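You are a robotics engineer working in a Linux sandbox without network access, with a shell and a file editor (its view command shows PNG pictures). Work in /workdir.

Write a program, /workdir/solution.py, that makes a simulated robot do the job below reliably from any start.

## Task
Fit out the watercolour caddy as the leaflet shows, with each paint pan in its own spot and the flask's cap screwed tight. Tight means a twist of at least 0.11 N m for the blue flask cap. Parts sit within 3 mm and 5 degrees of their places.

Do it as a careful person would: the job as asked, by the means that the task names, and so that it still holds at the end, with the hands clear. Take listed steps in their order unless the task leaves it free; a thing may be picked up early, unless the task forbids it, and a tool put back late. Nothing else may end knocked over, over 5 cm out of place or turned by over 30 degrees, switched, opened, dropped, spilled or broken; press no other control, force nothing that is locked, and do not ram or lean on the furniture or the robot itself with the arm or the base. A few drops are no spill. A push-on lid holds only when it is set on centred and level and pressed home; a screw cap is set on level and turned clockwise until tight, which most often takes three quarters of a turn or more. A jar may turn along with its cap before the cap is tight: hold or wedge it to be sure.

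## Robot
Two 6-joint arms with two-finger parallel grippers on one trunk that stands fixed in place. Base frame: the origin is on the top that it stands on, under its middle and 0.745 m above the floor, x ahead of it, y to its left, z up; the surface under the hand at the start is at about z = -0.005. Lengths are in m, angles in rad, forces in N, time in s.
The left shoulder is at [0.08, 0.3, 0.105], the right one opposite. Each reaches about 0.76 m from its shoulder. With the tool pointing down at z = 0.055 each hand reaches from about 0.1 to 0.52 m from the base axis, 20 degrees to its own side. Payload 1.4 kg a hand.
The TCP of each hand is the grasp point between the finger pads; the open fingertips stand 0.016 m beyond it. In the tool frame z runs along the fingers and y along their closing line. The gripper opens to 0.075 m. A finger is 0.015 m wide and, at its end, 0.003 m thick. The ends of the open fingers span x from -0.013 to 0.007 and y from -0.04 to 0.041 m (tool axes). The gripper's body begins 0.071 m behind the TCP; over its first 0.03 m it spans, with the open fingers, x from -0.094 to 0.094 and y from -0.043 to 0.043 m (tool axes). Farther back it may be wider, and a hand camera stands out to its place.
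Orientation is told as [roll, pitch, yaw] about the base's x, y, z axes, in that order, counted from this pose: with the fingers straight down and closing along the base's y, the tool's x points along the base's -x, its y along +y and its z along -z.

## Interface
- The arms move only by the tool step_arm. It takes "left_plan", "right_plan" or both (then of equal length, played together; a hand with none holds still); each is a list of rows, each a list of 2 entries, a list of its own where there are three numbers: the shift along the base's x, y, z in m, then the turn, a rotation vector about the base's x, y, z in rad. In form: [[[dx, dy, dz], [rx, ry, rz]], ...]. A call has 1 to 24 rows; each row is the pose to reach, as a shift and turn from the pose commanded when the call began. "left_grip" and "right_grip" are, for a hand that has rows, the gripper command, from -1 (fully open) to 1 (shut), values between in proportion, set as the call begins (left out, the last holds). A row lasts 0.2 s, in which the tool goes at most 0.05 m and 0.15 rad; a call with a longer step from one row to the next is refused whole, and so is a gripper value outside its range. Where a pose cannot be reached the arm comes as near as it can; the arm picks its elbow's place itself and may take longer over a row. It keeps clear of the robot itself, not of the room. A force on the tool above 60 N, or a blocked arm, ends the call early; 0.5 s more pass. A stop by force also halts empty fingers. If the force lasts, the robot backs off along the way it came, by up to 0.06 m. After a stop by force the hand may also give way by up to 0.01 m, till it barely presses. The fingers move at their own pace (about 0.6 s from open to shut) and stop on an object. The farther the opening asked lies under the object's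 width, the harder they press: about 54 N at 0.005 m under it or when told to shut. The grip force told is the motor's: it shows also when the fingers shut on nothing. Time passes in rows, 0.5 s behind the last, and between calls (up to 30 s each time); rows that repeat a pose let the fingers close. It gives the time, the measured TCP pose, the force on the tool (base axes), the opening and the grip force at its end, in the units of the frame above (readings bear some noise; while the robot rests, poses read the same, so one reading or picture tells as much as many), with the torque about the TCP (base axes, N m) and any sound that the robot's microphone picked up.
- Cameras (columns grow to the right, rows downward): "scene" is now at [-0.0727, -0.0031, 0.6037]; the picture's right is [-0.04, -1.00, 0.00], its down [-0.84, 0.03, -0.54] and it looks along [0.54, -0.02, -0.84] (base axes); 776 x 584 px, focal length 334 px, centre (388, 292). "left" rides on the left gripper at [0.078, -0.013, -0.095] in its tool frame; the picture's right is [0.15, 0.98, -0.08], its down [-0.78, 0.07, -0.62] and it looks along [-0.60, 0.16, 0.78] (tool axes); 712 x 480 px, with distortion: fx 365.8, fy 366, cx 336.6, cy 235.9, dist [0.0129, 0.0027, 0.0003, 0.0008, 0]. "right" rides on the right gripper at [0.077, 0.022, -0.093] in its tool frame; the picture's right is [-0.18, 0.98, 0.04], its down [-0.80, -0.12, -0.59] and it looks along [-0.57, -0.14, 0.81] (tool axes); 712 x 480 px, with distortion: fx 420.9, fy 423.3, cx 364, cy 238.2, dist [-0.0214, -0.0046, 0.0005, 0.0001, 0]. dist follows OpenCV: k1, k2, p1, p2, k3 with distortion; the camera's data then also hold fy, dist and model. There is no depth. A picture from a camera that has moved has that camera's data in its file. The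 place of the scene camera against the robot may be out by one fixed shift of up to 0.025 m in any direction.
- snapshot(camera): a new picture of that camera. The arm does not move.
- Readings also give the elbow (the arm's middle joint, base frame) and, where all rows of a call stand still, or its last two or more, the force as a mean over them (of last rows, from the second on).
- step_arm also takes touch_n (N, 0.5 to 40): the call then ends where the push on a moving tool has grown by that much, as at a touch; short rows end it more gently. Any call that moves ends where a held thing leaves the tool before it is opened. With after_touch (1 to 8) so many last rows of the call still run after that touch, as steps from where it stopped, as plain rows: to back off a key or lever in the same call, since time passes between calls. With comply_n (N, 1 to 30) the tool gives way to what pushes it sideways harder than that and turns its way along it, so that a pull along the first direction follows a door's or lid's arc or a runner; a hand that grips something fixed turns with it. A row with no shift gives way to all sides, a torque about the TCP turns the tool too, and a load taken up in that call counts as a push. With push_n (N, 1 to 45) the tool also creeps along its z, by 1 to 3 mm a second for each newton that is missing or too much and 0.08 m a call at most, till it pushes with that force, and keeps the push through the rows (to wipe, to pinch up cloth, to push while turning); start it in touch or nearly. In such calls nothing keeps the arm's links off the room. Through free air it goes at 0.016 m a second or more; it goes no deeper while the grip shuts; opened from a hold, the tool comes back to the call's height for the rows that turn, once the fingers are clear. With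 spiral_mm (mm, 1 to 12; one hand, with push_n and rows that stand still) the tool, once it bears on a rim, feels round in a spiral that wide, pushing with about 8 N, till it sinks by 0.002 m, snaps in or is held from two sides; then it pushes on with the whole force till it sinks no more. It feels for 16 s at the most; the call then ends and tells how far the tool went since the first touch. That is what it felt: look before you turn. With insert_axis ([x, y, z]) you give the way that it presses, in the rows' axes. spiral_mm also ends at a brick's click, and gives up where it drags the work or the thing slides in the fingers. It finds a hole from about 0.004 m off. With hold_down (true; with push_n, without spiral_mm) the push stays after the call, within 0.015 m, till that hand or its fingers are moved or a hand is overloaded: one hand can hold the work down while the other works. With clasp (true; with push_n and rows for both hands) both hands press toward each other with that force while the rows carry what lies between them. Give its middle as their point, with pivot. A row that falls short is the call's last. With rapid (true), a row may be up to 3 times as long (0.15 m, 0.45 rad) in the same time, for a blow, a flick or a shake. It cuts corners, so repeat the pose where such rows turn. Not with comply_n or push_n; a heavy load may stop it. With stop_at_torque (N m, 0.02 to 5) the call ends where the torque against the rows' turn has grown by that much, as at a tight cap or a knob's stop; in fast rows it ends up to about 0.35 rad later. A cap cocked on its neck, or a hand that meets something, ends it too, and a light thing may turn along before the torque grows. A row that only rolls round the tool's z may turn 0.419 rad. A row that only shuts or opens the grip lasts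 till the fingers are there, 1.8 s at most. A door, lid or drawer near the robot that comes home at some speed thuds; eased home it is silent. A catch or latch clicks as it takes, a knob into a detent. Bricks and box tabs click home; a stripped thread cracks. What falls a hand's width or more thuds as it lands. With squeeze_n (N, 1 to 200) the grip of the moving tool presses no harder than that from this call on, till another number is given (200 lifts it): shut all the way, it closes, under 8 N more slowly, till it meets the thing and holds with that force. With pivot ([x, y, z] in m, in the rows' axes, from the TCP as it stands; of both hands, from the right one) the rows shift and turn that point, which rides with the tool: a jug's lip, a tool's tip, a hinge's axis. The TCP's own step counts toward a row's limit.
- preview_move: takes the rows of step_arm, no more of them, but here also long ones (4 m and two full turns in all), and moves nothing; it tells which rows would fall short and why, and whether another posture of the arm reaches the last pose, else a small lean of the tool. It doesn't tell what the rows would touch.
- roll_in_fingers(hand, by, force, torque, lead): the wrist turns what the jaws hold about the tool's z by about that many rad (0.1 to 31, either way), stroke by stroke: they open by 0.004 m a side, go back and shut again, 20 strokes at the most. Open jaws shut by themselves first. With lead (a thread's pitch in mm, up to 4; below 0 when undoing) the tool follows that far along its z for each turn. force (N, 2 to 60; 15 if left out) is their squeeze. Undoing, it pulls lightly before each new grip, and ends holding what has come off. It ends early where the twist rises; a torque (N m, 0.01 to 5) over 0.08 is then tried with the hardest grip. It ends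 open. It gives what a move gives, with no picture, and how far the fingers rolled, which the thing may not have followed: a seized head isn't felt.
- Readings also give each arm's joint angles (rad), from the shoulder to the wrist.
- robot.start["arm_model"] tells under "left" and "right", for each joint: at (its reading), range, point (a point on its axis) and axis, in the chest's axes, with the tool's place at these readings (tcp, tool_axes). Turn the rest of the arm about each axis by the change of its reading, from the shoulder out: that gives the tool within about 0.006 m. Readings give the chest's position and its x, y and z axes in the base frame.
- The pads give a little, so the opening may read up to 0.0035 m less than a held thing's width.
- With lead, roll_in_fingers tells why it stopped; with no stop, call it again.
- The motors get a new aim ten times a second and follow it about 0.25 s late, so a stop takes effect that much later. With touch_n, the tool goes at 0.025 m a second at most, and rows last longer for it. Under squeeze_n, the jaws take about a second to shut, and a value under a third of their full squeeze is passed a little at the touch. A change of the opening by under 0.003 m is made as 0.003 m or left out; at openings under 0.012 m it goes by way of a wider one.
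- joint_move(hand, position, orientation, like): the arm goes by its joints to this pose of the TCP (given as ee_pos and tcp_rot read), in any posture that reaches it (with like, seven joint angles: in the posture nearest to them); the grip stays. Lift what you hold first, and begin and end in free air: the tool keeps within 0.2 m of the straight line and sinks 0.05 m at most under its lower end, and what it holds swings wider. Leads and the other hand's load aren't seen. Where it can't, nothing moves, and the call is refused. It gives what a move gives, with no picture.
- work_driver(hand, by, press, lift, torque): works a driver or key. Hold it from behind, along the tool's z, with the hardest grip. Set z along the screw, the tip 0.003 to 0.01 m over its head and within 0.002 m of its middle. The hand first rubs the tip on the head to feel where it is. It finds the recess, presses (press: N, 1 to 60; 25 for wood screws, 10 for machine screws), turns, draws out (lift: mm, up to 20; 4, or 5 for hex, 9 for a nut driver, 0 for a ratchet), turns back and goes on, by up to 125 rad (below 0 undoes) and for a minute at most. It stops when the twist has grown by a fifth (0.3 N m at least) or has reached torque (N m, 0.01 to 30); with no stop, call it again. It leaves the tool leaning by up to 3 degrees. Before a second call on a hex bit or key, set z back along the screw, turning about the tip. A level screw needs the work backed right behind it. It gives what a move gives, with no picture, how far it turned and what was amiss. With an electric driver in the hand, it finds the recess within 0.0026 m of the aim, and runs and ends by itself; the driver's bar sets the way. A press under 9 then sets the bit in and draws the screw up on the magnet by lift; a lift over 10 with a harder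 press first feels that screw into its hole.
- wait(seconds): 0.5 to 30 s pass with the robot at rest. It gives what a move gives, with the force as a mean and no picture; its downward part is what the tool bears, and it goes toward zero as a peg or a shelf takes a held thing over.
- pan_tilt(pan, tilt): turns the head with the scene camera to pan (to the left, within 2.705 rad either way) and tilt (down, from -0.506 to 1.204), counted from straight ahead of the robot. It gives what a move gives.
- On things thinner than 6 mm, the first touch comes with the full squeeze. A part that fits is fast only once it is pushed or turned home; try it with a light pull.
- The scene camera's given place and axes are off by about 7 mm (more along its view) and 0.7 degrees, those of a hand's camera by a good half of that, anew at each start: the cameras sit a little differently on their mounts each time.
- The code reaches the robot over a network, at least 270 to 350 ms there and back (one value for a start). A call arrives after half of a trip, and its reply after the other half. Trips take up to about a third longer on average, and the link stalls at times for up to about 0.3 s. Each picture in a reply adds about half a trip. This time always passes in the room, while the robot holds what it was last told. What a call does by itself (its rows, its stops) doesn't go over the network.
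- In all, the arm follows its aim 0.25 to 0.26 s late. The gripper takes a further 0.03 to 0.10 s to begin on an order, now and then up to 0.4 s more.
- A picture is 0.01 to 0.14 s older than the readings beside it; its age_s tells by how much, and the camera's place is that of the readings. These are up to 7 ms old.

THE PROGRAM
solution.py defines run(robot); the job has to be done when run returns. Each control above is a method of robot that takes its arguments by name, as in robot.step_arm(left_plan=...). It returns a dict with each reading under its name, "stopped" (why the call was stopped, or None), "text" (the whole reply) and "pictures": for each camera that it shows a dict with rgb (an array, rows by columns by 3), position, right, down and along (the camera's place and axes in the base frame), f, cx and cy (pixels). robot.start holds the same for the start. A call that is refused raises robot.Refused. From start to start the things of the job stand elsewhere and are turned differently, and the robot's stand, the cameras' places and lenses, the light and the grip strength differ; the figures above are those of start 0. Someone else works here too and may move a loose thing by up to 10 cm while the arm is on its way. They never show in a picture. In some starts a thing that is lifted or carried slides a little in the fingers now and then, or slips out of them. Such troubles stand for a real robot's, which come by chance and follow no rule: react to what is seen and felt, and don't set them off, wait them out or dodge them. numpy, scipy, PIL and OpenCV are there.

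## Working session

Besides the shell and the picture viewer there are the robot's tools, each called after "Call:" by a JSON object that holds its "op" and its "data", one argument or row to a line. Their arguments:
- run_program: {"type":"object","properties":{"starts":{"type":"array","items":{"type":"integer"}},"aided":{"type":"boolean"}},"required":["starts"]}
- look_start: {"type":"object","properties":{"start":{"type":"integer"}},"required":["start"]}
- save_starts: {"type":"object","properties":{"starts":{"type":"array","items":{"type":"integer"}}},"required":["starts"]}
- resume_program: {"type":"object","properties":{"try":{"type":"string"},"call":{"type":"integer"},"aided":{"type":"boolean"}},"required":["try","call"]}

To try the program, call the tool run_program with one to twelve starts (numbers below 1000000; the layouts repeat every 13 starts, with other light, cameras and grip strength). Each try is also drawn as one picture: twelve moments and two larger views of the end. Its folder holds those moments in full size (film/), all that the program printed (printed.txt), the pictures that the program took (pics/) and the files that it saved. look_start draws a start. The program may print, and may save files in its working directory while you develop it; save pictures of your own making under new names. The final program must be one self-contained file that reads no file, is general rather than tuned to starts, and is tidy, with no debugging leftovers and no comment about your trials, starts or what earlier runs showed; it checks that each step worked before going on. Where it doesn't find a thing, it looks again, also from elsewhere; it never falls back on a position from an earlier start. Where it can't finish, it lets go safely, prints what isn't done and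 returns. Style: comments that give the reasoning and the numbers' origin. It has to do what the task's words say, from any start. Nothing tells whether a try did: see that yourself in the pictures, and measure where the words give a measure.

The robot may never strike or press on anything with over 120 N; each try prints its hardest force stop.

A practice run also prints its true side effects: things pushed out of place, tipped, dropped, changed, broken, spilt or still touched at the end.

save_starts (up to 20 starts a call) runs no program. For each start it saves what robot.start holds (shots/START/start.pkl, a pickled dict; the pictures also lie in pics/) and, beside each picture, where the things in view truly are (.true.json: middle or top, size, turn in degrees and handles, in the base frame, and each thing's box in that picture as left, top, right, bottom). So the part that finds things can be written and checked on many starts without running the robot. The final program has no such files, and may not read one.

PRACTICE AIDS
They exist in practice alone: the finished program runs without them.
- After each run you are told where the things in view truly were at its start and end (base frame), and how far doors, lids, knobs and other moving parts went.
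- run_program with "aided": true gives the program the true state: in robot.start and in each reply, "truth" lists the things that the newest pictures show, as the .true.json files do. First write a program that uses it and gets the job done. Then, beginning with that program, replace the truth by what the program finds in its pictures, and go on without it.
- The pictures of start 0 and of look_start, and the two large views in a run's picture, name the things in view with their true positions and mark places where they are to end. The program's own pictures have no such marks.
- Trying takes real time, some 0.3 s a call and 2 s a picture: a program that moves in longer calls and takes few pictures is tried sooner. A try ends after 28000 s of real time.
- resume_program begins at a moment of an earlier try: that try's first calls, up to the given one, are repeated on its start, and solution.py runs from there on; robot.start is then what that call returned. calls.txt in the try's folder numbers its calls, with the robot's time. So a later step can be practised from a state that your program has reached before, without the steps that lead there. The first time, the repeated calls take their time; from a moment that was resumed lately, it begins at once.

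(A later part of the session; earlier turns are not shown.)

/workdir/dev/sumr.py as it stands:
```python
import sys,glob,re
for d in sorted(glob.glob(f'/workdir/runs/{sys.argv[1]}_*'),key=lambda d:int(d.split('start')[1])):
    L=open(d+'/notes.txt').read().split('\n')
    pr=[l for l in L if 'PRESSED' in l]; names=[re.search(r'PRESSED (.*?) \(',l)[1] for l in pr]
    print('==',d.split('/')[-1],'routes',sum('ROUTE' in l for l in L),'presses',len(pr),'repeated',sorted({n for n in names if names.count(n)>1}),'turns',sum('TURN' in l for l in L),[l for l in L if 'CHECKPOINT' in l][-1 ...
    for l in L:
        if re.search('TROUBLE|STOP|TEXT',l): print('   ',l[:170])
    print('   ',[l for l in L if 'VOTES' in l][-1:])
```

Call:
{"op": "run_program", "data": {
  "starts": [65,66,67,68,69,70],
  "aided": true
}}

```text
start 65: the program ran to its end; ended at 1752 s after 762 calls; force stops 0; side effects: none; picture: runs/022_start65/film.png
truly, at the start (base frame, m): walnut watercolour caddy middle [0.305, 0.12, 0.024], turned -97.0 degrees; black pan rack middle [0.453, 0.102, 0.015], turned 83.0 degrees; black pan rack middle [0.409, -0.26, 0.015], turned 83.0 degrees; yellow paint pan middle [0.245, -0.165, 0.015], turned -11.0 degrees; orange paint pan middle [0.41, 0.376, 0.015], turned 71.0 degrees; red paint pan middle [0.336, 0.383, 0.015], turned 143.0 degrees; pink paint pan middle [0.347, -0.268, 0.015], turned -104.0 degrees; purple paint pan middle [0.299, -0.222, 0.015], turned 65.0 degrees; blue paint pan middle [0.289, 0.304, 0.015], turned -61.0 degrees; teal paint pan middle [0.355, 0.334, 0.015], turned 69.0 degrees; green paint pan middle [0.301, -0.181, 0.015], turned -101.0 degrees; beige paint pan middle [0.284, 0.4, 0.015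], turned -34.0 degrees; brown paint pan middle [0.407, 0.331, 0.015], turned -109.0 degrees; grey paint pan middle [0.245, -0.22, 0.015], turned -29.0 degrees; black paint pan middle [0.365, -0.184, 0.015], turned 65.0 degrees; square water flask middle [0.337, -0.334, 0.04], turned -154.0 degrees
truly, at the end (base frame, m): twin mixing dish middle [0.216, -0.395, 0.016], turned -31.0 degrees; pink block eraser middle [0.313, -0.415, 0.016], turned -99.0 degrees; red wash brush middle [0.481, 0.32, 0.02], turned -7.0 degrees; watercolour leaflet middle [0.557, -0.293, 0.128], turned -95.0 degrees
While fitting the pink pan: from close by, that is not the pink pan.
While fitting the purple pan: from close by, that is not the purple pan.
While fitting the purple pan: from close by, that is not the purple pan.
While fitting the grey pan: the grey pan did not go in.
While fitting the grey pan: the grey pan does not sit in its place.
While fitting the grey pan: the grey pan is not to be seen.
While fitting the grey pan: the grey pan is not to be seen.
END the grey pan could not be fitted

start 66: the program ran to its end; ended at 1738 s after 815 calls; force stops 0; side effects: none; picture: runs/022_start66/film.png
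truly, at the start (base frame, m): walnut watercolour caddy middle [0.313, 0.084, 0.018], turned -107.0 degrees; black pan rack middle [0.454, 0.068, 0.01], turned 79.0 degrees; black pan rack middle [0.373, -0.273, 0.01], turned 81.0 degrees; yellow paint pan middle [0.309, -0.237, 0.01], turned 47.0 degrees; orange paint pan middle [0.432, 0.253, 0.01], turned 138.0 degrees; red paint pan middle [0.458, 0.331, 0.01], turned 141.0 degrees; pink paint pan middle [0.338, -0.196, 0.01], turned 82.0 degrees; purple paint pan middle [0.319, 0.356, 0.01], turned 56.0 degrees; blue paint pan middle [0.36, 0.262, 0.01], turned -84.0 degrees; teal paint pan middle [0.291, 0.309, 0.01], turned -168.0 degrees; green paint pan middle [0.223, -0.218, 0.01], turned 78.0 degrees; beige paint pan middle [0.261, -0.25, 0.01], turned -158.0 degrees; brown paint pan middle [0.229, -0.16, 0.01], turned 87.0 degrees; grey paint pan middle [0.357, 0.339, 0.01], turned 147.0 degrees; black paint pan middle [0.286, -0.172, 0.01], turned -152.0 degrees; square water flask middle [0.289, -0.306, 0.033], turned 79.0 degrees
truly, at the end (base frame, m): walnut watercolour caddy middle [0.313, 0.085, 0.018], turned -107.0 degrees; black pan rack middle [0.392, 0.106, 0.023], turned 73.0 degrees; black pan rack middle [0.339, 0.121, 0.023], turned 73.0 degrees; yellow paint pan middle [0.409, 0.165, 0.033], turned -107.0 degrees; orange paint pan middle [0.402, 0.141, 0.033], turned -107.0 degrees; red paint pan middle [0.395, 0.118, 0.033], turned -107.0 degrees; pink paint pan middle [0.388, 0.094, 0.033], turned 73.0 degrees; teal paint pan middle [0.357, 0.181, 0.033], turned -107.0 degrees; green paint pan middle [0.349, 0.157, 0.033], turned 73.0 degrees; beige paint pan middle [0.343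, 0.133, 0.033], turned -107.0 degrees; brown paint pan middle [0.335, 0.109, 0.033], turned 73.0 degrees; grey paint pan middle [0.329, 0.086, 0.033], turned 73.0 degrees; black paint pan middle [0.321, 0.062, 0.033], turned -107.0 degrees; square water flask middle [0.347, -0.02, 0.039], turned -18.0 degrees; small rinsing cup middle [0.271, 0.003, 0.03], turned 168.0 degrees; twin mixing dish middle [0.295, 0.175, 0.024], turned 74.0 degrees
While fitting the red pan: the left arm was stopped: stopped in row 6 (left hand): the held thing left the tool; the commanded pose is now the measured one.
The cap is tight at 0.31 N m.
While fitting the dish: the left arm was stopped: stopped in row 6 (left hand): the held thing left the tool; the commanded pose is now the measured one.
bad []

start 67: the program ran to its end; ended at 2023 s after 900 calls; force stops 0; side effects: none; picture: runs/022_start67/film.png
truly, at the start (base frame, m): walnut watercolour caddy middle [0.327, 0.17, 0.019], turned -96.0 degrees; black pan rack middle [0.475, 0.127, 0.01], turned 84.0 degrees; black pan rack middle [0.43, -0.192, 0.01], turned 83.0 degrees; yellow paint pan middle [0.338, -0.096, 0.01], turned -115.0 degrees; orange paint pan middle [0.29, 0.416, 0.01], turned -178.0 degrees; red paint pan middle [0.448, 0.401, 0.01], turned 27.0 degrees; pink paint pan middle [0.422, 0.338, 0.01], turned 134.0 degrees; purple paint pan middle [0.365, 0.341, 0.01], turned -120.0 degrees; blue paint pan middle [0.243, -0.192, 0.01], turned 105.0 degrees; teal paint pan middle [0.359, -0.159, 0.01], turned -133.0 degrees; green paint pan middle [0.277, -0.095, 0.01], turned -72.0 degrees; beige paint pan middle [0.325, -0.182, 0.01], turned -126.0 degrees; brown paint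 pan middle [0.298, 0.36, 0.01], turned -34.0 degrees; grey paint pan middle [0.398, 0.398, 0.01], turned 135.0 degrees; black paint pan middle [0.388, -0.125, 0.01], turned 150.0 degrees; square water flask middle [0.368, -0.236, 0.035], turned 17.0 degrees
truly, at the end (base frame, m): walnut watercolour caddy middle [0.327, 0.171, 0.019], turned -96.0 degrees; black pan rack middle [0.406, 0.209, 0.024], turned 84.0 degrees; black pan rack middle [0.347, 0.215, 0.024], turned -96.0 degrees; yellow paint pan middle [0.413, 0.275, 0.035], turned -96.0 degrees; teal paint pan middle [0.354, 0.282, 0.035], turned 84.0 degrees; green paint pan middle [0.351, 0.255, 0.035], turned 84.0 degrees; twin mixing dish middle [0.29, 0.263, 0.025], turned 84.0 degrees; red wash brush middle [0.234, 0.179, 0.032], turned 173.0 degrees; watercolour leaflet middle [0.577, -0.275, 0.123], turned -95.0 degrees
While fitting the yellow pan: from close by, that is not the yellow pan.
While fitting the blue pan: the blue pan is not where it was.
While fitting the green pan: the green pan did not go in.
The cap is tight at 0.49 N m.
bad ['near rack', 'flask']

start 68: the program crashed; ended at 774 s after 363 calls; force stops 0; side effects: none; picture: runs/022_start68/film.png
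truly, at the start (base frame, m): walnut watercolour caddy middle [0.253, 0.187, 0.018], turned -84.0 degrees; black pan rack middle [0.398, 0.205, 0.009], turned 92.0 degrees; black pan rack middle [0.427, -0.146, 0.009], turned -90.0 degrees; yellow paint pan middle [0.376, -0.152, 0.009], turned -105.0 degrees; orange paint pan middle [0.369, -0.1, 0.009], turned -97.0 degrees; pink paint pan middle [0.327, -0.141, 0.009], turned 31.0 degrees; purple paint pan middle [0.312, 0.453, 0.009], turned -176.0 degrees; blue paint pan middle [0.265, -0.155, 0.009], turned 44.0 degrees; teal paint pan middle [0.331, 0.362, 0.009], turned -95.0 degrees; beige paint pan middle [0.316, -0.083, 0.009], turned 137.0 degrees; grey paint pan middle [0.271, 0.366, 0.009], turned 78.0 degrees; black paint pan middle [0.255, -0.087, 0.009], turned 81.0 degrees; square water flask middle [0.368, -0.215, 0.033], turned 70.0 degrees; small rinsing cup middle [0.462, -0.28, 0.02], turned 60.0 degrees; twin mixing dish middle [0.26, -0.305, 0.01], turned 21.0 degrees; pink block eraser middle [0.358, -0.291, 0.01], turned -48.0 degrees
truly, at the end (base frame, m): walnut watercolour caddy middle [0.253, 0.188, 0.018], turned -84.0 degrees; black pan rack middle [0.319, 0.239, 0.023], turned 96.0 degrees; black pan rack middle [0.264, 0.234, 0.023], turned -84.0 degrees; pink paint pan middle [0.321, 0.227, 0.033], turned 96.0 degrees; purple paint pan middle [0.324, 0.201, 0.033], turned 96.0 degrees; blue paint pan middle [0.326, 0.175, 0.033], turned -84.0 degrees; beige paint pan middle [0.316, -0.083, 0.009], turned 137.0 degrees; square water flask middle [0.368, -0.215, 0.033], turned 70.0 degrees; small rinsing cup middle [0.462, -0.28, 0.02], turned 60.0 degrees; twin mixing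 dish middle [0.26, -0.305, 0.01], turned 21.0 degrees; pink block eraser middle [0.358, -0.291, 0.01], turned -48.0 degrees; blue flask cap middle [0.314, -0.201, 0.01], turned -47.0 degrees; watercolour parts board middle [0.3, 0.077, 0.001], turned -84.0 degrees; blue painting t-shirt middle [0.547, 0.194, 0.025], its own corners (two of the hem, then the upper outer ends) [[0.627, 0.198, -0.008], [0.554, 0.171, -0.009], [0.52, 0.29, -0.009], [0.615, 0.128, -0.007]], the middle of its top edge [0.45, 0.236, -0.008], 17% lying open
Traceback (most recent call last):
  File "solution.py", line 1642, in run
    go(job, STEPS)
    ~~^^^^^^^^^^^^
  File "solution.py", line 1646, in go
    job.step(name); checkpoint(job, name)
    ~~~~~~~~^^^^^^
  File "solution.py", line 1556, in step
    return self.fit_in(name)
           ~~~~~~~~~~~^^^^^^
  File "solution.py", line 1518, in fit_in
    return self.check(thing)
           ~~~~~~~~~~^^^^^^^
  File "solution.py", line 1483, in check
    if (thing.name == 'brush' or not self.map.sits(view, self.map.track_caddy(view), thing)) and self.inspect([thing]):
                                     ~~~~~~~~~~~~~^^^^^^^^^^^^^^^^^^^^^^^^^^^^^^^^^^^^^^^^^
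  File "solution.py", line 1107, in sits
    note('SEATED', thing.name, fit.quality, fit.seen, 'off', off * 1e3, (untwist(inverse(seat) @ fit.pose) * 1e3).round(1), true_offset(JOB[0], thing.name))  #dbg
                                                                                                                            ~~~~~~~~~~~^^^^^^^^^^^^^^^^^^^^
  File "solution.py", line 1621, in true_offset
    o = [(((carry(inverse(C), (*t['centre'][:2], t['foot_top_z'][0] if name != 'brush' else t['centre'][2] - 6 * job.map.unit)) - SEATS[name] * job.map.unit) * 1e3).round(1), t['tilt']) for t in T if key in t['name']]
                                                 ~^^^^^^^^^^^^^^
KeyError: 'foot_top_z'

start 69: the program crashed; ended at 723 s after 340 calls; force stops 0; side effects: none; picture: runs/022_start69/film.png
truly, at the start (base frame, m): walnut watercolour caddy middle [0.259, 0.173, 0.021], turned -86.0 degrees; black pan rack middle [0.403, 0.183, 0.013], turned 85.0 degrees; black pan rack middle [0.449, -0.18, 0.013], turned 91.0 degrees; yellow paint pan middle [0.326, 0.347, 0.013], turned -82.0 degrees; red paint pan middle [0.313, -0.14, 0.013], turned 95.0 degrees; pink paint pan middle [0.315, 0.407, 0.013], turned 0.0 degrees; purple paint pan middle [0.383, -0.115, 0.013], turned 87.0 degrees; blue paint pan middle [0.275, -0.181, 0.013], turned -13.0 degrees; green paint pan middle [0.25, -0.12, 0.013], turned 68.0 degrees; beige paint pan middle [0.391, -0.152, 0.013], turned 107.0 degrees; brown paint pan middle [0.319, -0.184, 0.013], turned -169.0 degrees; grey paint pan middle [0.25, 0.376, 0.013], turned 160.0 degrees; black paint pan middle [0.191, 0.344, 0.013], turned 147.0 degrees; square water flask middle [0.368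, -0.228, 0.035], turned -121.0 degrees; small rinsing cup middle [0.457, -0.293, 0.023], turned -118.0 degrees; twin mixing dish middle [0.274, -0.348, 0.014], turned -149.0 degrees
truly, at the end (base frame, m): walnut watercolour caddy middle [0.26, 0.173, 0.021], turned -86.0 degrees; black pan rack middle [0.323, 0.22, 0.026], turned 94.0 degrees; black pan rack middle [0.271, 0.216, 0.026], turned 94.0 degrees; red paint pan middle [0.323, 0.232, 0.035], turned 94.0 degrees; pink paint pan middle [0.325, 0.208, 0.035], turned -86.0 degrees; purple paint pan middle [0.326, 0.184, 0.035], turned 94.0 degrees; blue paint pan middle [0.328, 0.16, 0.035], turned -85.0 degrees; beige paint pan middle [0.391, -0.152, 0.013], turned 107.0 degrees; brown paint pan middle [0.319, -0.184, 0.013], turned -169.0 degrees; watercolour parts board middle [0.304, 0.05, 0.005], turned -84.0 degrees; blue painting t-shirt middle [0.551, 0.167, 0.029], its own corners (two of the hem, then the upper outer ends) [[0.631, 0.171, -0.005], [0.558, 0.144, -0.005], [0.524, 0.263, -0.005], [0.619, 0.101, -0.003]], the middle of its top edge [0.454, 0.209, -0.005], 17% lying open; watercolour leaflet middle [0.592, -0.159, 0.126], turned -83.0 degrees
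Traceback (most recent call last):
  File "solution.py", line 1642, in run
    go(job, STEPS)
    ~~^^^^^^^^^^^^
  File "solution.py", line 1646, in go
    job.step(name); checkpoint(job, name)
    ~~~~~~~~^^^^^^
  File "solution.py", line 1556, in step
    return self.fit_in(name)
           ~~~~~~~~~~~^^^^^^
  File "solution.py", line 1518, in fit_in
    return self.check(thing)
           ~~~~~~~~~~^^^^^^^
  File "solution.py", line 1483, in check
    if (thing.name == 'brush' or not self.map.sits(view, self.map.track_caddy(view), thing)) and self.inspect([thing]):
                                     ~~~~~~~~~~~~~^^^^^^^^^^^^^^^^^^^^^^^^^^^^^^^^^^^^^^^^^
  File "solution.py", line 1107, in sits
    note('SEATED', thing.name, fit.quality, fit.seen, 'off', off * 1e3, (untwist(inverse(seat) @ fit.pose) * 1e3).round(1), true_offset(JOB[0], thing.name))  #dbg
                                                                                                                            ~~~~~~~~~~~^^^^^^^^^^^^^^^^^^^^
  File "solution.py", line 1621, in true_offset
    o = [(((carry(inverse(C), (*t['centre'][:2], t['foot_top_z'][0] if name != 'brush' else t['centre'][2] - 6 * job.map.unit)) - SEATS[name] * job.map.unit) * 1e3).round(1), t['tilt']) for t in T if key in t['name']]
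                                                 ~^^^^^^^^^^^^^^
KeyError: 'foot_top_z'

start 70: the program ran to its end; ended at 872 s after 375 calls; force stops 0; side effects: none; picture: runs/022_start70/film.png
truly, at the start (base frame, m): walnut watercolour caddy middle [0.24, 0.164, 0.025], turned -85.0 degrees; black pan rack middle [0.39, 0.174, 0.016], turned 95.0 degrees; black pan rack middle [0.42, -0.199, 0.016], turned 98.0 degrees; yellow paint pan middle [0.237, -0.133, 0.016], turned 136.0 degrees; orange paint pan middle [0.254, 0.379, 0.016], turned -172.0 degrees; purple paint pan middle [0.296, -0.145, 0.016], turned 21.0 degrees; blue paint pan middle [0.348, -0.151, 0.016], turned -1.0 degrees; teal paint pan middle [0.232, -0.203, 0.016], turned 95.0 degrees; beige paint pan middle [0.371, -0.099, 0.016], turned 128.0 degrees; brown paint pan middle [0.299, -0.205, 0.016], turned -29.0 degrees; grey paint pan middle [0.21, 0.353, 0.016], turned 133.0 degrees; black paint pan middle [0.337, 0.364, 0.016], turned 114.0 degrees; square water flask middle [0.349, -0.258, 0.04], turned 0.0 degrees; small rinsing cup middle [0.431, -0.337, 0.027], turned 77.0 degrees; twin mixing dish middle [0.269, -0.331, 0.017], turned -50.0 degrees; pink block eraser middle [0.363, -0.317, 0.017], turned -28.0 degrees
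truly, at the end (base frame, m): walnut watercolour caddy middle [0.241, 0.164, 0.025], turned -85.0 degrees; black pan rack middle [0.31, 0.216, 0.03], turned 95.0 degrees; black pan rack middle [0.252, 0.21, 0.03], turned -85.0 degrees; yellow paint pan middle [0.305, 0.282, 0.04], turned 95.0 degrees; orange paint pan middle [0.254, 0.379, 0.016], turned -172.0 degrees; red paint pan middle [0.295, 0.456, 0.016], turned 158.0 degrees; pink paint pan middle [0.231, 0.426, 0.016], turned -128.0 degrees; green paint pan middle [0.181, 0.406, 0.016], turned 102.0 degrees; grey paint pan middle [0.21, 0.354, 0.016], turned 133.0 degrees; black paint pan middle [0.337, 0.364, 0.016], turned 114.0 degrees; red wash brush middle [0.373, 0.39, 0.021], turned 4.0 degrees
While fitting the orange pan: from close by, that is not the orange pan.
While fitting the orange pan: from close by, that is not the orange pan.
While fitting the orange pan: from close by, that is not the orange pan.
While fitting the orange pan: from close by, that is not the orange pan.
END the orange pan could not be fitted
```

```bash
cd /workdir; python3 dev/sumr.py 022 | cut -c1-250 | head -70
```

```text
== 022_start65 routes 21 presses 16 repeated ['grey pan'] turns 0 ['[758] CHECKPOINT trouble cpu 207 t 1713']
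    [241] TROUBLE from close by, that is not the pink pan
    [292] TROUBLE from close by, that is not the purple pan
    [313] TROUBLE from close by, that is not the purple pan
    [561] TROUBLE the grey pan did not go in
    [606] TROUBLE the grey pan does not sit in its place
    [683] TROUBLE the grey pan is not to be seen
    [758] TROUBLE the grey pan is not to be seen
    ['[606] VOTES [-3.]']
== 022_start66 routes 27 presses 24 repeated ['brown pan', 'brush', 'green pan'] turns 37 ['[792] CHECKPOINT brush cpu 72 t 1673']
    [225] TEXT stopped in row 6 (left hand): the held thing left the tool; the commanded pose is now the measured one
    [225] STOP left stopped in row 6 (left hand): the held thing left the tool; the commanded pose is now the measured one
    [225] TROUBLE the left arm was stopped: stopped in row 6 (left hand): the held thing left the tool; the commanded pose is now the measured one
    [699] TEXT stopped in row 6 (left hand): the held thing left the tool; the commanded pose is now the measured one
    [699] STOP left stopped in row 6 (left hand): the held thing left the tool; the commanded pose is now the measured one
    [699] TROUBLE the left arm was stopped: stopped in row 6 (left hand): the held thing left the tool; the commanded pose is now the measured one
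    ['[813] VOTES [3. 6. 7. 8. 7. 8. 6. 5. 8. 6. 9. 7. 2. 7. 2. 4. 2. 5. 5. 7.]']
== 022_start67 routes 29 presses 30 repeated ['beige pan', 'black pan', 'brush', 'cup', 'green pan', 'grey pan', 'purple pan'] turns 27 ['[875] CHECKPOINT brush cpu 110 t 1953']
    [162] TROUBLE from close by, that is not the yellow pan
    [293] TROUBLE the blue pan is not where it was
    [410] TROUBLE the green pan did not go in
    [460] TEXT heard: thud
    ['[898] VOTES [ 2. -4.  7.  7.  8.  7.  7.  7.  6.  5.  7.  7.  8.  6.  7.  7. -1.  8.  7.  5.]']
== 022_start68 routes 12 presses 12 repeated ['blue pan', 'orange pan', 'pink pan'] turns 0 ['[336] CHECKPOINT purple pan cpu 54 t 722']
    []
== 022_start69 routes 11 presses 11 repeated ['blue pan', 'purple pan', 'red pan'] turns 0 ['[298] CHECKPOINT purple pan cpu 51 t 634']
    []
== 022_start70 routes 8 presses 3 repeated [] turns 0 ['[371] CHECKPOINT trouble cpu 128 t 863']
    [188] TROUBLE from close by, that is not the orange pan
    [203] TROUBLE from close by, that is not the orange pan
    [289] TROUBLE from close by, that is not the orange pan
    [371] TROUBLE from close by, that is not the orange pan
    []
```

```bash
cd /workdir && ls -l --time-style=full-iso runs/02[12]_*/{solution.py,notes.txt} solution.py | awk '{print $7,$9}'; for s in 65 67 70; do echo == $s; grep -E "COLOUR" runs/022_start$s/notes.txt | sed 's/np.float64//; s/array//' | cut -c1-100 | head -22; done
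```

```text
09:37:46.004492284 runs/021_start52/notes.txt
09:27:37.388248937 runs/021_start52/solution.py
10:09:32.687712500 runs/022_start65/notes.txt
09:42:02.725157697 runs/022_start65/solution.py
10:11:38.967624881 runs/022_start66/notes.txt
09:42:04.715575303 runs/022_start66/solution.py
10:16:19.542515823 runs/022_start67/notes.txt
09:42:06.948465771 runs/022_start67/solution.py
09:56:12.854458136 runs/022_start68/notes.txt
09:42:41.102286954 runs/022_start68/solution.py
09:55:13.406455294 runs/022_start69/notes.txt
09:42:40.719935914 runs/022_start69/solution.py
09:56:45.107936528 runs/022_start70/notes.txt
09:42:05.943801864 runs/022_start70/solution.py
09:41:29.958302671 solution.py
== 65
[110] COLOUR rack None
[131] COLOUR rack None
[146] COLOUR rack None
[164] COLOUR yellow pan ((0.0029105013946982435), ([0.003, 0.08 ]))
[183] COLOUR orange pan ((0.04065395231165903), ([0.041, 0.062]))
[204] COLOUR red pan ((0.00607989157098842), ([0.006, 0.118]))
[227] COLOUR pink pan ((0.027439064513057488), ([0.027, 0.064]))
[241] COLOUR pink pan ((0.06300389927779657), ([0.035, 0.063]))
[256] COLOUR pink pan ((0.05162608834691871), ([0.049, 0.052]))
[277] COLOUR purple pan ((0.02016068577435297), ([0.02, 0.06]))
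[292] COLOUR purple pan ((0.055701226901165454), ([0.031, 0.056]))
[313] COLOUR purple pan ((0.056378847161930826), ([0.032, 0.056]))
[395] COLOUR purple pan ((0.04473999548759554), ([0.038, 0.045]))
[417] COLOUR blue pan ((0.0025730977596216086), ([0.003, 0.135]))
[437] COLOUR teal pan ((0.008180805986393718), ([0.008, 0.081]))
[457] COLOUR green pan ((0.0100983923991784), ([0.01 , 0.039]))
[473] COLOUR green pan ((0.010600402886266616), ([0.011, 0.048]))
[494] COLOUR beige pan ((0.02461782512049554), ([0.025, 0.053]))
[516] COLOUR brown pan ((0.011568858565310694), ([0.012, 0.02 ]))
[540] COLOUR grey pan ((0.007603025649128747), ([0.008, 0.069]))
[582] COLOUR grey pan ((0.014990140418257962), ([0.015, 0.053]))
== 67
[108] COLOUR rack None
[129] COLOUR rack None
[145] COLOUR rack None
[162] COLOUR yellow pan ((0.08536688031950077), ([0.034, 0.069]))
[184] COLOUR yellow pan ((0.03564979918917644), ([0.035, 0.036]))
[206] COLOUR orange pan ((0.031088134091713848), ([0.026, 0.031]))
[226] COLOUR red pan ((0.028887224873469522), ([0.029, 0.041]))
[249] COLOUR pink pan ((0.003848633647167236), ([0.004, 0.104]))
[268] COLOUR purple pan ((0.006170350275623276), ([0.006, 0.048]))
[314] COLOUR blue pan ((0.0004010944945287517), ([0.   , 0.095]))
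[329] COLOUR blue pan ((0.0004010944945287517), ([0.   , 0.095]))
[354] COLOUR teal pan ((0.03665595775753896), ([0.037, 0.055]))
[367] COLOUR teal pan ((0.035877319481175104), ([0.036, 0.057]))
[387] COLOUR green pan ((0.0006873585143306985), ([0.001, 0.091]))
[488] COLOUR green pan ((0.01081136857536054), ([0.011, 0.047]))
[507] COLOUR beige pan ((0.004846199921014557), ([0.005, 0.118]))
[520] COLOUR beige pan ((0.017968604535862638), ([0.018, 0.06 ]))
[546] COLOUR brown pan ((0.003933349837595765), ([0.004, 0.027]))
[565] COLOUR grey pan ((0.002189692853942348), ([0.002, 0.087]))
[589] COLOUR black pan ((0.008056848249578932), ([0.008, 9.   ]))
[603] COLOUR black pan ((0.008056848249578932), ([0.008, 9.   ]))
[638] COLOUR flask None
== 70
[109] COLOUR rack None
[129] COLOUR rack None
[144] COLOUR rack None
[166] COLOUR yellow pan ((0.0068462040645510865), ([0.007, 0.079]))
[188] COLOUR orange pan ((0.0570116639512561), ([0.032, 0.041]))
[203] COLOUR orange pan ((0.062306882609059935), ([0.034, 0.038]))
[289] COLOUR orange pan ((0.06653636720881517), ([0.034, 0.035]))
[371] COLOUR orange pan ((0.06672321360943527), ([0.033, 0.037]))
```

```bash
cd /workdir && for s in 65 66 67 68 69; do echo == $s; grep -E "PRESSED|ROUTE.*True" runs/022_start$s/notes.txt | awk '/ROUTE/{r=$(NF-5)" "$(NF-1)$NF; next} {print $0, r}' | sed 's/PRESSED//' | cut -c1-130; done | head -100
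```

```text
== 65
[121]  far rack (1, 1) [  0.4   0.    1.3 -10.3   1.9   4.1] [ 0.5 -0.5  4.2] left (1,0)
[156]  near rack (1, 1) [-0.2  0.8 -0.5 11.3 -9.  -1. ] [-0.6  0.   2.5] left (1,0)
[175]  yellow pan (1, 1) [ 0.6  1.9  0.7 -1.2 -0.1  2.4] [-0.3  0.2  1.4] left (0,0.25)
[195]  orange pan (1, 1) [ 0.6  0.4 -1.7 -5.8  8.3 -0.7] [0.4 0.4 2.7] left (1,0)
[217]  red pan (1, 1) [ 0.9  1.4 -0.1 -3.8 -1.4  1.5] [-0.7 -0.9  0.8] left (1,0)
[267]  pink pan (1, 1) [ 0.9  0.   1.6 -7.5  2.3 -2.9] [-0.1 -0.8  2.5] left (1,0)
[408]  purple pan (1, 1) [ 1.2  0.8 -1.4 -5.9  4.9  1.1] [ 0.2  0.  -0.4] left (1,0)
[428]  blue pan (1, 1) [-1.1 -1.4 -0.1 -0.  -6.4 -0.1] [-0.9  1.1  3.2] left (1,0)
[447]  teal pan (1, 1) [ 0.6  0.9 -0.7 -4.7  0.2  0.1] [-0.3 -0.6  1.3] left (1,0)
[485]  green pan (1, 1) [ 0.7  0.5 -0.9 -5.5  2.6 -5.2] [ 0.1 -1.2  0.6] left (1,0)
[508]  beige pan (1, 1) [ 0.5  0.1  0.3 -6.2  0.4 -3.8] [-0.8 -0.1  3.6] left (1,0)
[530]  brown pan (1, 1) [-1.2  1.  -1.9  9.8 -5.7 -1.1] [ 1.2 -0.8  0.1] left (1,0)
[552]  grey pan (-1, -1) [-1.7  1.1  5.7 17.3 -5.7 -0.2] [-0.1  0.6  0.3] right (1,0.25)
[556]  grey pan (1, -1) [  3.8   2.5   6.5  24.  -14.9  -0.9] [1.  1.6 3.8] right (1,0.25)
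[560]  grey pan (-1, -1) [-1.7  0.4  5.9 14.5 -3.5  0.3] [-1.  -0.6  4.5] right (1,0.25)
[594]  grey pan (1, 1) [-4.  -2.6  2.4 -3.4 15.8 -3.9] [-0.4  0.7  2.8] left (1,0)
== 66
[131]  far rack (1, 1) [-1.3 -0.5  0.4  6.7  0.3 -1.1] [-0.6  0.1  2.1] left (1,0)
[156]  near rack (-1, -1) [-1.3  1.1  0.9  8.5 -3.6  0.2] [ 2.1  0.3 -0.5] right (1,0.25)
[190]  yellow pan (1, 1) [ 0.7 -0.4  1.5 -3.7 -0.7 -4.8] [-0.7  0.4  0.4] left (1,0)
[210]  orange pan (1, 1) [ 0.9  0.1 -0.4 -5.5 -0.4 -4.7] [ 1.3 -0.4  3. ] left (1,0)
[257]  red pan (1, 1) [-0.1 -0.1 -2.1 -7.1  4.8 -7. ] [-0.1  0.7  1.4] left (1,0)
[294]  pink pan (1, 1) [-0.5 -1.4  0.7  2.  -1.2 -0.4] [-0.1 -0.4  4. ] left (1,0)
[313]  purple pan (1, 1) [-0.2 -1.3  0.9  0.3  1.2 -2.1] [-0.5 -0.3  2.2] left (1,0)
[333]  blue pan (1, 1) [ 0.1  1.5 -1.3 13.9 -5.2 -2.1] [ 0.4 -0.9  3.8] left (1,0)
[351]  teal pan (1, 1) [ 1.  -0.1  0.3 -9.3 -2.  -2.4] [0.9 0.1 2. ] left (1,0)
[385]  green pan (1, 1) [-3.  -2.5  2.9 -7.4 12.  -2.6] [0.  0.6 5.8] left (1,0)
[393]  green pan (-1, -1) [ 0.7  0.9  0.6 -7.2  9.1  0. ] [0.3 0.6 2.3] left (1,0)
[428]  beige pan (1, 1) [-0.1 -0.6  0.5  3.7 -3.5 -1.9] [-0.2 -1.1  4.8] left (1,0)
[447]  brown pan (1, 1) [-0.8 -0.4  3.1  7.8  1.7  1.4] [-1.3  0.4  2.3] left (1,0.25)
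[451]  brown pan (-1, -1) [ 0.8  1.   3.2 -5.9  8.3  0.7] [1.9 0.2 2.9] left (1,0.25)
[459]  brown pan (-1, 1) [-1.3 -0.4  3.6 11.4 16.   5.5] [-1.3  0.4  2.1] left (1,0.25)
[481]  grey pan (1, 1) [-0.7 -2.   0.8  8.9  1.2  3.2] [-0.6  0.7  2.3] left (1,0)
[505]  black pan (-1, -1) [-0.8  0.4  0.   7.  -1.4 -1.3] [-0.7 -0.3 -0.9] right (1,0.25)
[527]  flask (-1, -1) [  1.3   1.2  -1.8   4.1 -10.9  -0.9] [-0.3  0.2 -0.3] right (0,0)
[548]  cap (0, 0) [-0.6 -0.6  4.   5.1  1.7 -1.7] [ 0.9 -0.7  5.2] right (0,0)
[660]  eraser (-1, -1) [-1.6 -0.7  2.3  5.7 -0.8 -1.4] [0.8 0.1 1.8] right (0,0)
[730]  dish (1, 1) [ 0.1 -0.6  0.3  5.8 -1.   3.1] [0.2 0.3 0.2] left (1,0)
[751]  cup (1, 1) [ 0.3 -1.2 -0.5  4.6  0.5 -4.5] [-0.9 -1.2  0. ] right (0,0.25)
[774]  brush (0, 1) [-0.1  2.4  2.6  5.9 -1.9  1.5] [ 0.1 -0.1  5.1] left (3,0)
[778]  brush (0, -1) [-0.9  0.5  2.  11.9  1.4  4.6] [-0.8  1.3  4.5] left (3,0)
== 67
[119]  far rack (1, 1) [-0.2 -0.6  0.5 -7.5  5.  -1.3] [-1.3  1.3  2.2] left (1,0)
[154]  near rack (1, 1) [-0.6 -0.3  0.3  9.8  0.4  2.6] [-1.4  0.1  0.9] left (1,0)
[198]  yellow pan (1, 1) [-0.9  2.4 -0.1  1.5  6.5 -2.2] [-0.4  0.5  3.3] left (0,0.25)
[218]  orange pan (1, 1) [ 0.9  0.9 -0.8 -2.7 -1.7 -2.4] [ 0.5 -0.3  1.3] left (1,0)
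[240]  red pan (1, 1) [-0.1  1.5 -0.7 -4.   0.  -4.1] [-0.6  0.9  1.6] left (1,0)
[260]  pink pan (1, 1) [ 1.3  0.7  0.4 -5.3  2.1 -1.1] [ 0.3 -0.5  2.4] left (1,0)
[280]  purple pan (1, 1) [-3.7 -2.1  3.7  5.3 19.9 -3.3] [ 0.7 -1.1  2.8] left (1,0)
[285]  purple pan (-1, -1) [ 1.5  0.   1.4 -6.   5.   4.4] [-0.4  0.4  4.6] left (1,0)
[344]  blue pan (1, 1) [ 0.2 -0.8  0.9  6.6 -1.1 -4.2] [-0.7  0.9  1.3] left (1,0)
[379]  teal pan (1, 1) [-1.1  1.  -0.7 18.3  1.1  0.4] [ 0.8 -0.5  1.6] left (1,0)
[398]  green pan (1, 1) [ 1.9 -1.3  5.4  0.2 -1.4  2.8] [-0.7  0.5  6.7] left (1,0.25)
[403]  green pan (-1, -1) [ 0.9  0.5  6.3 -2.4 11.4  6.5] [0.1 0.1 6.5] left (1,0.25)
[409]  green pan (-1, 1) [-3.8 -0.2  6.5 11.1 27.4  1.7] [-0.1 -0.5  6.1] left (1,0.25)
[498]  green pan (1, 1) [ 0.6  0.6 -1.  -5.7  4.7 -5.4] [ 1.6 -0.4  1. ] left (1,0)
[531]  beige pan (1, 1) [  0.4  -0.8   4.  -11.2  -4.9  -5. ] [1.2 0.  4.7] left (1,0)
[537]  beige pan (-1, -1) [ -0.1  -0.3   1.9  10.  -10.2  -1.9] [0.4 1.2 2.1] left (1,0)
[557]  brown pan (1, 1) [-0.2  0.8 -1.1  4.9 -6.  -3.4] [-0.1 -1.2  3. ] left (1,0)
[574]  grey pan (1, 1) [-3.3 -1.3  2.9  1.8 14.  -6.2] [-0.4  0.4  1.1] left (1,0)
[579]  grey pan (-1, -1) [ 1.1  1.1  0.4 -4.7  8.2 -0.3] [-0.8 -0.4  3.2] left (1,0)
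[616]  black pan (1, 1) [-4.4 -2.   2.9 -1.2 13.4 -0.8] [0.6 0.  6.1] left (1,0)
[621]  black pan (-1, -1) [2.  3.6 3.6 4.3 6.6 0.8] [0.5 0.  4.7] left (1,0)
[628]  black pan (-1, 1) [-0.7  0.2 -0.4  2.5 11.5 -4.6] [ 0.6 -0.4  1.3] left (1,0)
[652]  flask (-1, -1) [  2.4   0.1  -0.   -0.9 -15.2   3.3] [1.2 2.7 2.7] right (0,0.25)
[673]  cap (0, 0) [-1.2  0.5  1.3  2.3 -1.5  0.8] [0.8 0.7 3.8] right (0,0.25)
[759]  eraser (-1, -1) [-0.6  2.7  2.4 15.9 -5.3 -1.5] [1.5 1.5 0.2] right (1,0.25)
[804]  dish (1, 1) [-1.  -1.2  0.6  6.3 -2.2 -2.1] [ 0.  -0.3  2.9] left (1,0)
[827]  cup (1, 1) [0.5 0.2 5.4 2.9 0.4 0.6] [-0.9 -1.4  4.5] right (0,0)
[836]  cup (-1, -1) [-1.   0.4  1.1 10.7 -2.6 -0.8] [0.9 0.8 0.7] right (0,0)
[857]  brush (0, 1) [-0.4  2.1  3.2 -6.  -1.6  4.8] [-1.8 -0.9  3.5] left (3,0)
[863]  brush (0, -1) [-1.3  0.5  1.4  5.9  1.3  7.6] [-1.4  0.1  5.4] left (3,0)
== 68
[126]  far rack (1, 1) [-0.2  0.6  0.8  7.8 -3.4  0.1] [-0.9 -0.5  0. ] left (1,0)
[163]  near rack (1, 1) [ 0.  -0.   0.3  6.1 -3.6  2.9] [-0.8  1.7  2.3] left (1,0)
[201]  yellow pan (1, 1) [-1.   0.2  0.4  5.   2.7  1.7] [ 0.3 -1.7  3.9] left (1,0)
[220]  orange pan (1, 1) [-0.8  0.5  2.9  8.5  1.6  1.6] [-1.3 -1.2  3.7] left (1,0.25)
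[226]  orange pan (-1, -1) [ 0.6  0.9  2.5 -3.9  8.5  5.5] [-0.7 -0.3  5.6] left (1,0.25)
[256]  red pan (1, 1) [-1.2  1.1 -0.9  8.   0.7 -1.3] [-1.2 -0.8  1. ] left (1,0)
[294]  pink pan (1, 1) [-0.5 -0.6  4.2  2.4  6.9  2.2] [-0.8 -0.7  6.4] left (1,0)
[303]  pink pan (-1, -1) [-1.4  0.7  4.7 -5.7 28.1  3.8] [-1.3  0.1  7.1] left (1,0)
[310]  pink pan (-1, 1) [ 0.2  0.2  2.9  4.4 13.   0.4] [ 0.4 -1.3  5.8] left (1,0)
[330]  purple pan (1, 1) [-1.6  1.6 -1.3 12.2  1.6 -5.1] [ 1.2 -0.8  1.9] left (1,0)
[352]  blue pan (1, 1) [-4.2 -2.1  4.  -4.5 12.3  3.9] [ 0.3 -0.1  3.4] left (1,0)
[357]  blue pan (-1, -1) [  0.9   0.6   0.9 -10.1   5.1   1.1] [-0.2  0.   4.2] left (1,0)
== 69
[125]  far rack (1, 1) [-0.1 -1.1 -0.   5.3 -4.9  1.5] [-1.6  1.5  1.3] left (1,0)
[159]  near rack (1, 1) [-0.8 -0.2 -0.   4.6 -7.3  0.9] [-0.6 -0.3  3.1] left (1,0)
[179]  yellow pan (1, 1) [ 0.5  0.1 -0.5 -8.   3.1  2.8] [0.3 0.6 2.1] left (1,0)
[200]  orange pan (1, 1) [  1.    0.2   0.7 -11.7   1.1   1.4] [-0.8 -0.3  4.1] left (1,0)
[222]  red pan (1, 1) [ 0.5 -0.6  4.9  3.3 -2.4  2.7] [-0.3  0.2  6. ] left (1,0.25)
[227]  red pan (-1, -1) [0.6 1.9 1.9 6.  4.1 5.9] [ 0.8 -0.5  3.7] left (1,0.25)
[248]  pink pan (1, 1) [-1.4 -0.7 -1.6  8.2 -1.3 -0.4] [-1.   0.4  1.1] left (1,0)
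[287]  purple pan (1, 1) [-5.3 -0.6  3.2  0.9 15.8 -2.5] [ 0.  -0.6  5.7] left (1,0)
[292]  purple pan (-1, -1) [ 1.2  1.6  0.3 -7.3  9.1 -2.5] [-0.6 -0.8  4. ] left (1,0)
[329]  blue pan (1, 1) [-4.8 -2.   4.3 -1.4 16.8 -0.5] [ 0.7 -0.2  4.1] left (1,0)
[334]  blue pan (-1, -1) [ 0.8  1.6  0.8 -2.8  4.1  2.5] [-1.5  0.2  3.1] left (1,0)
```

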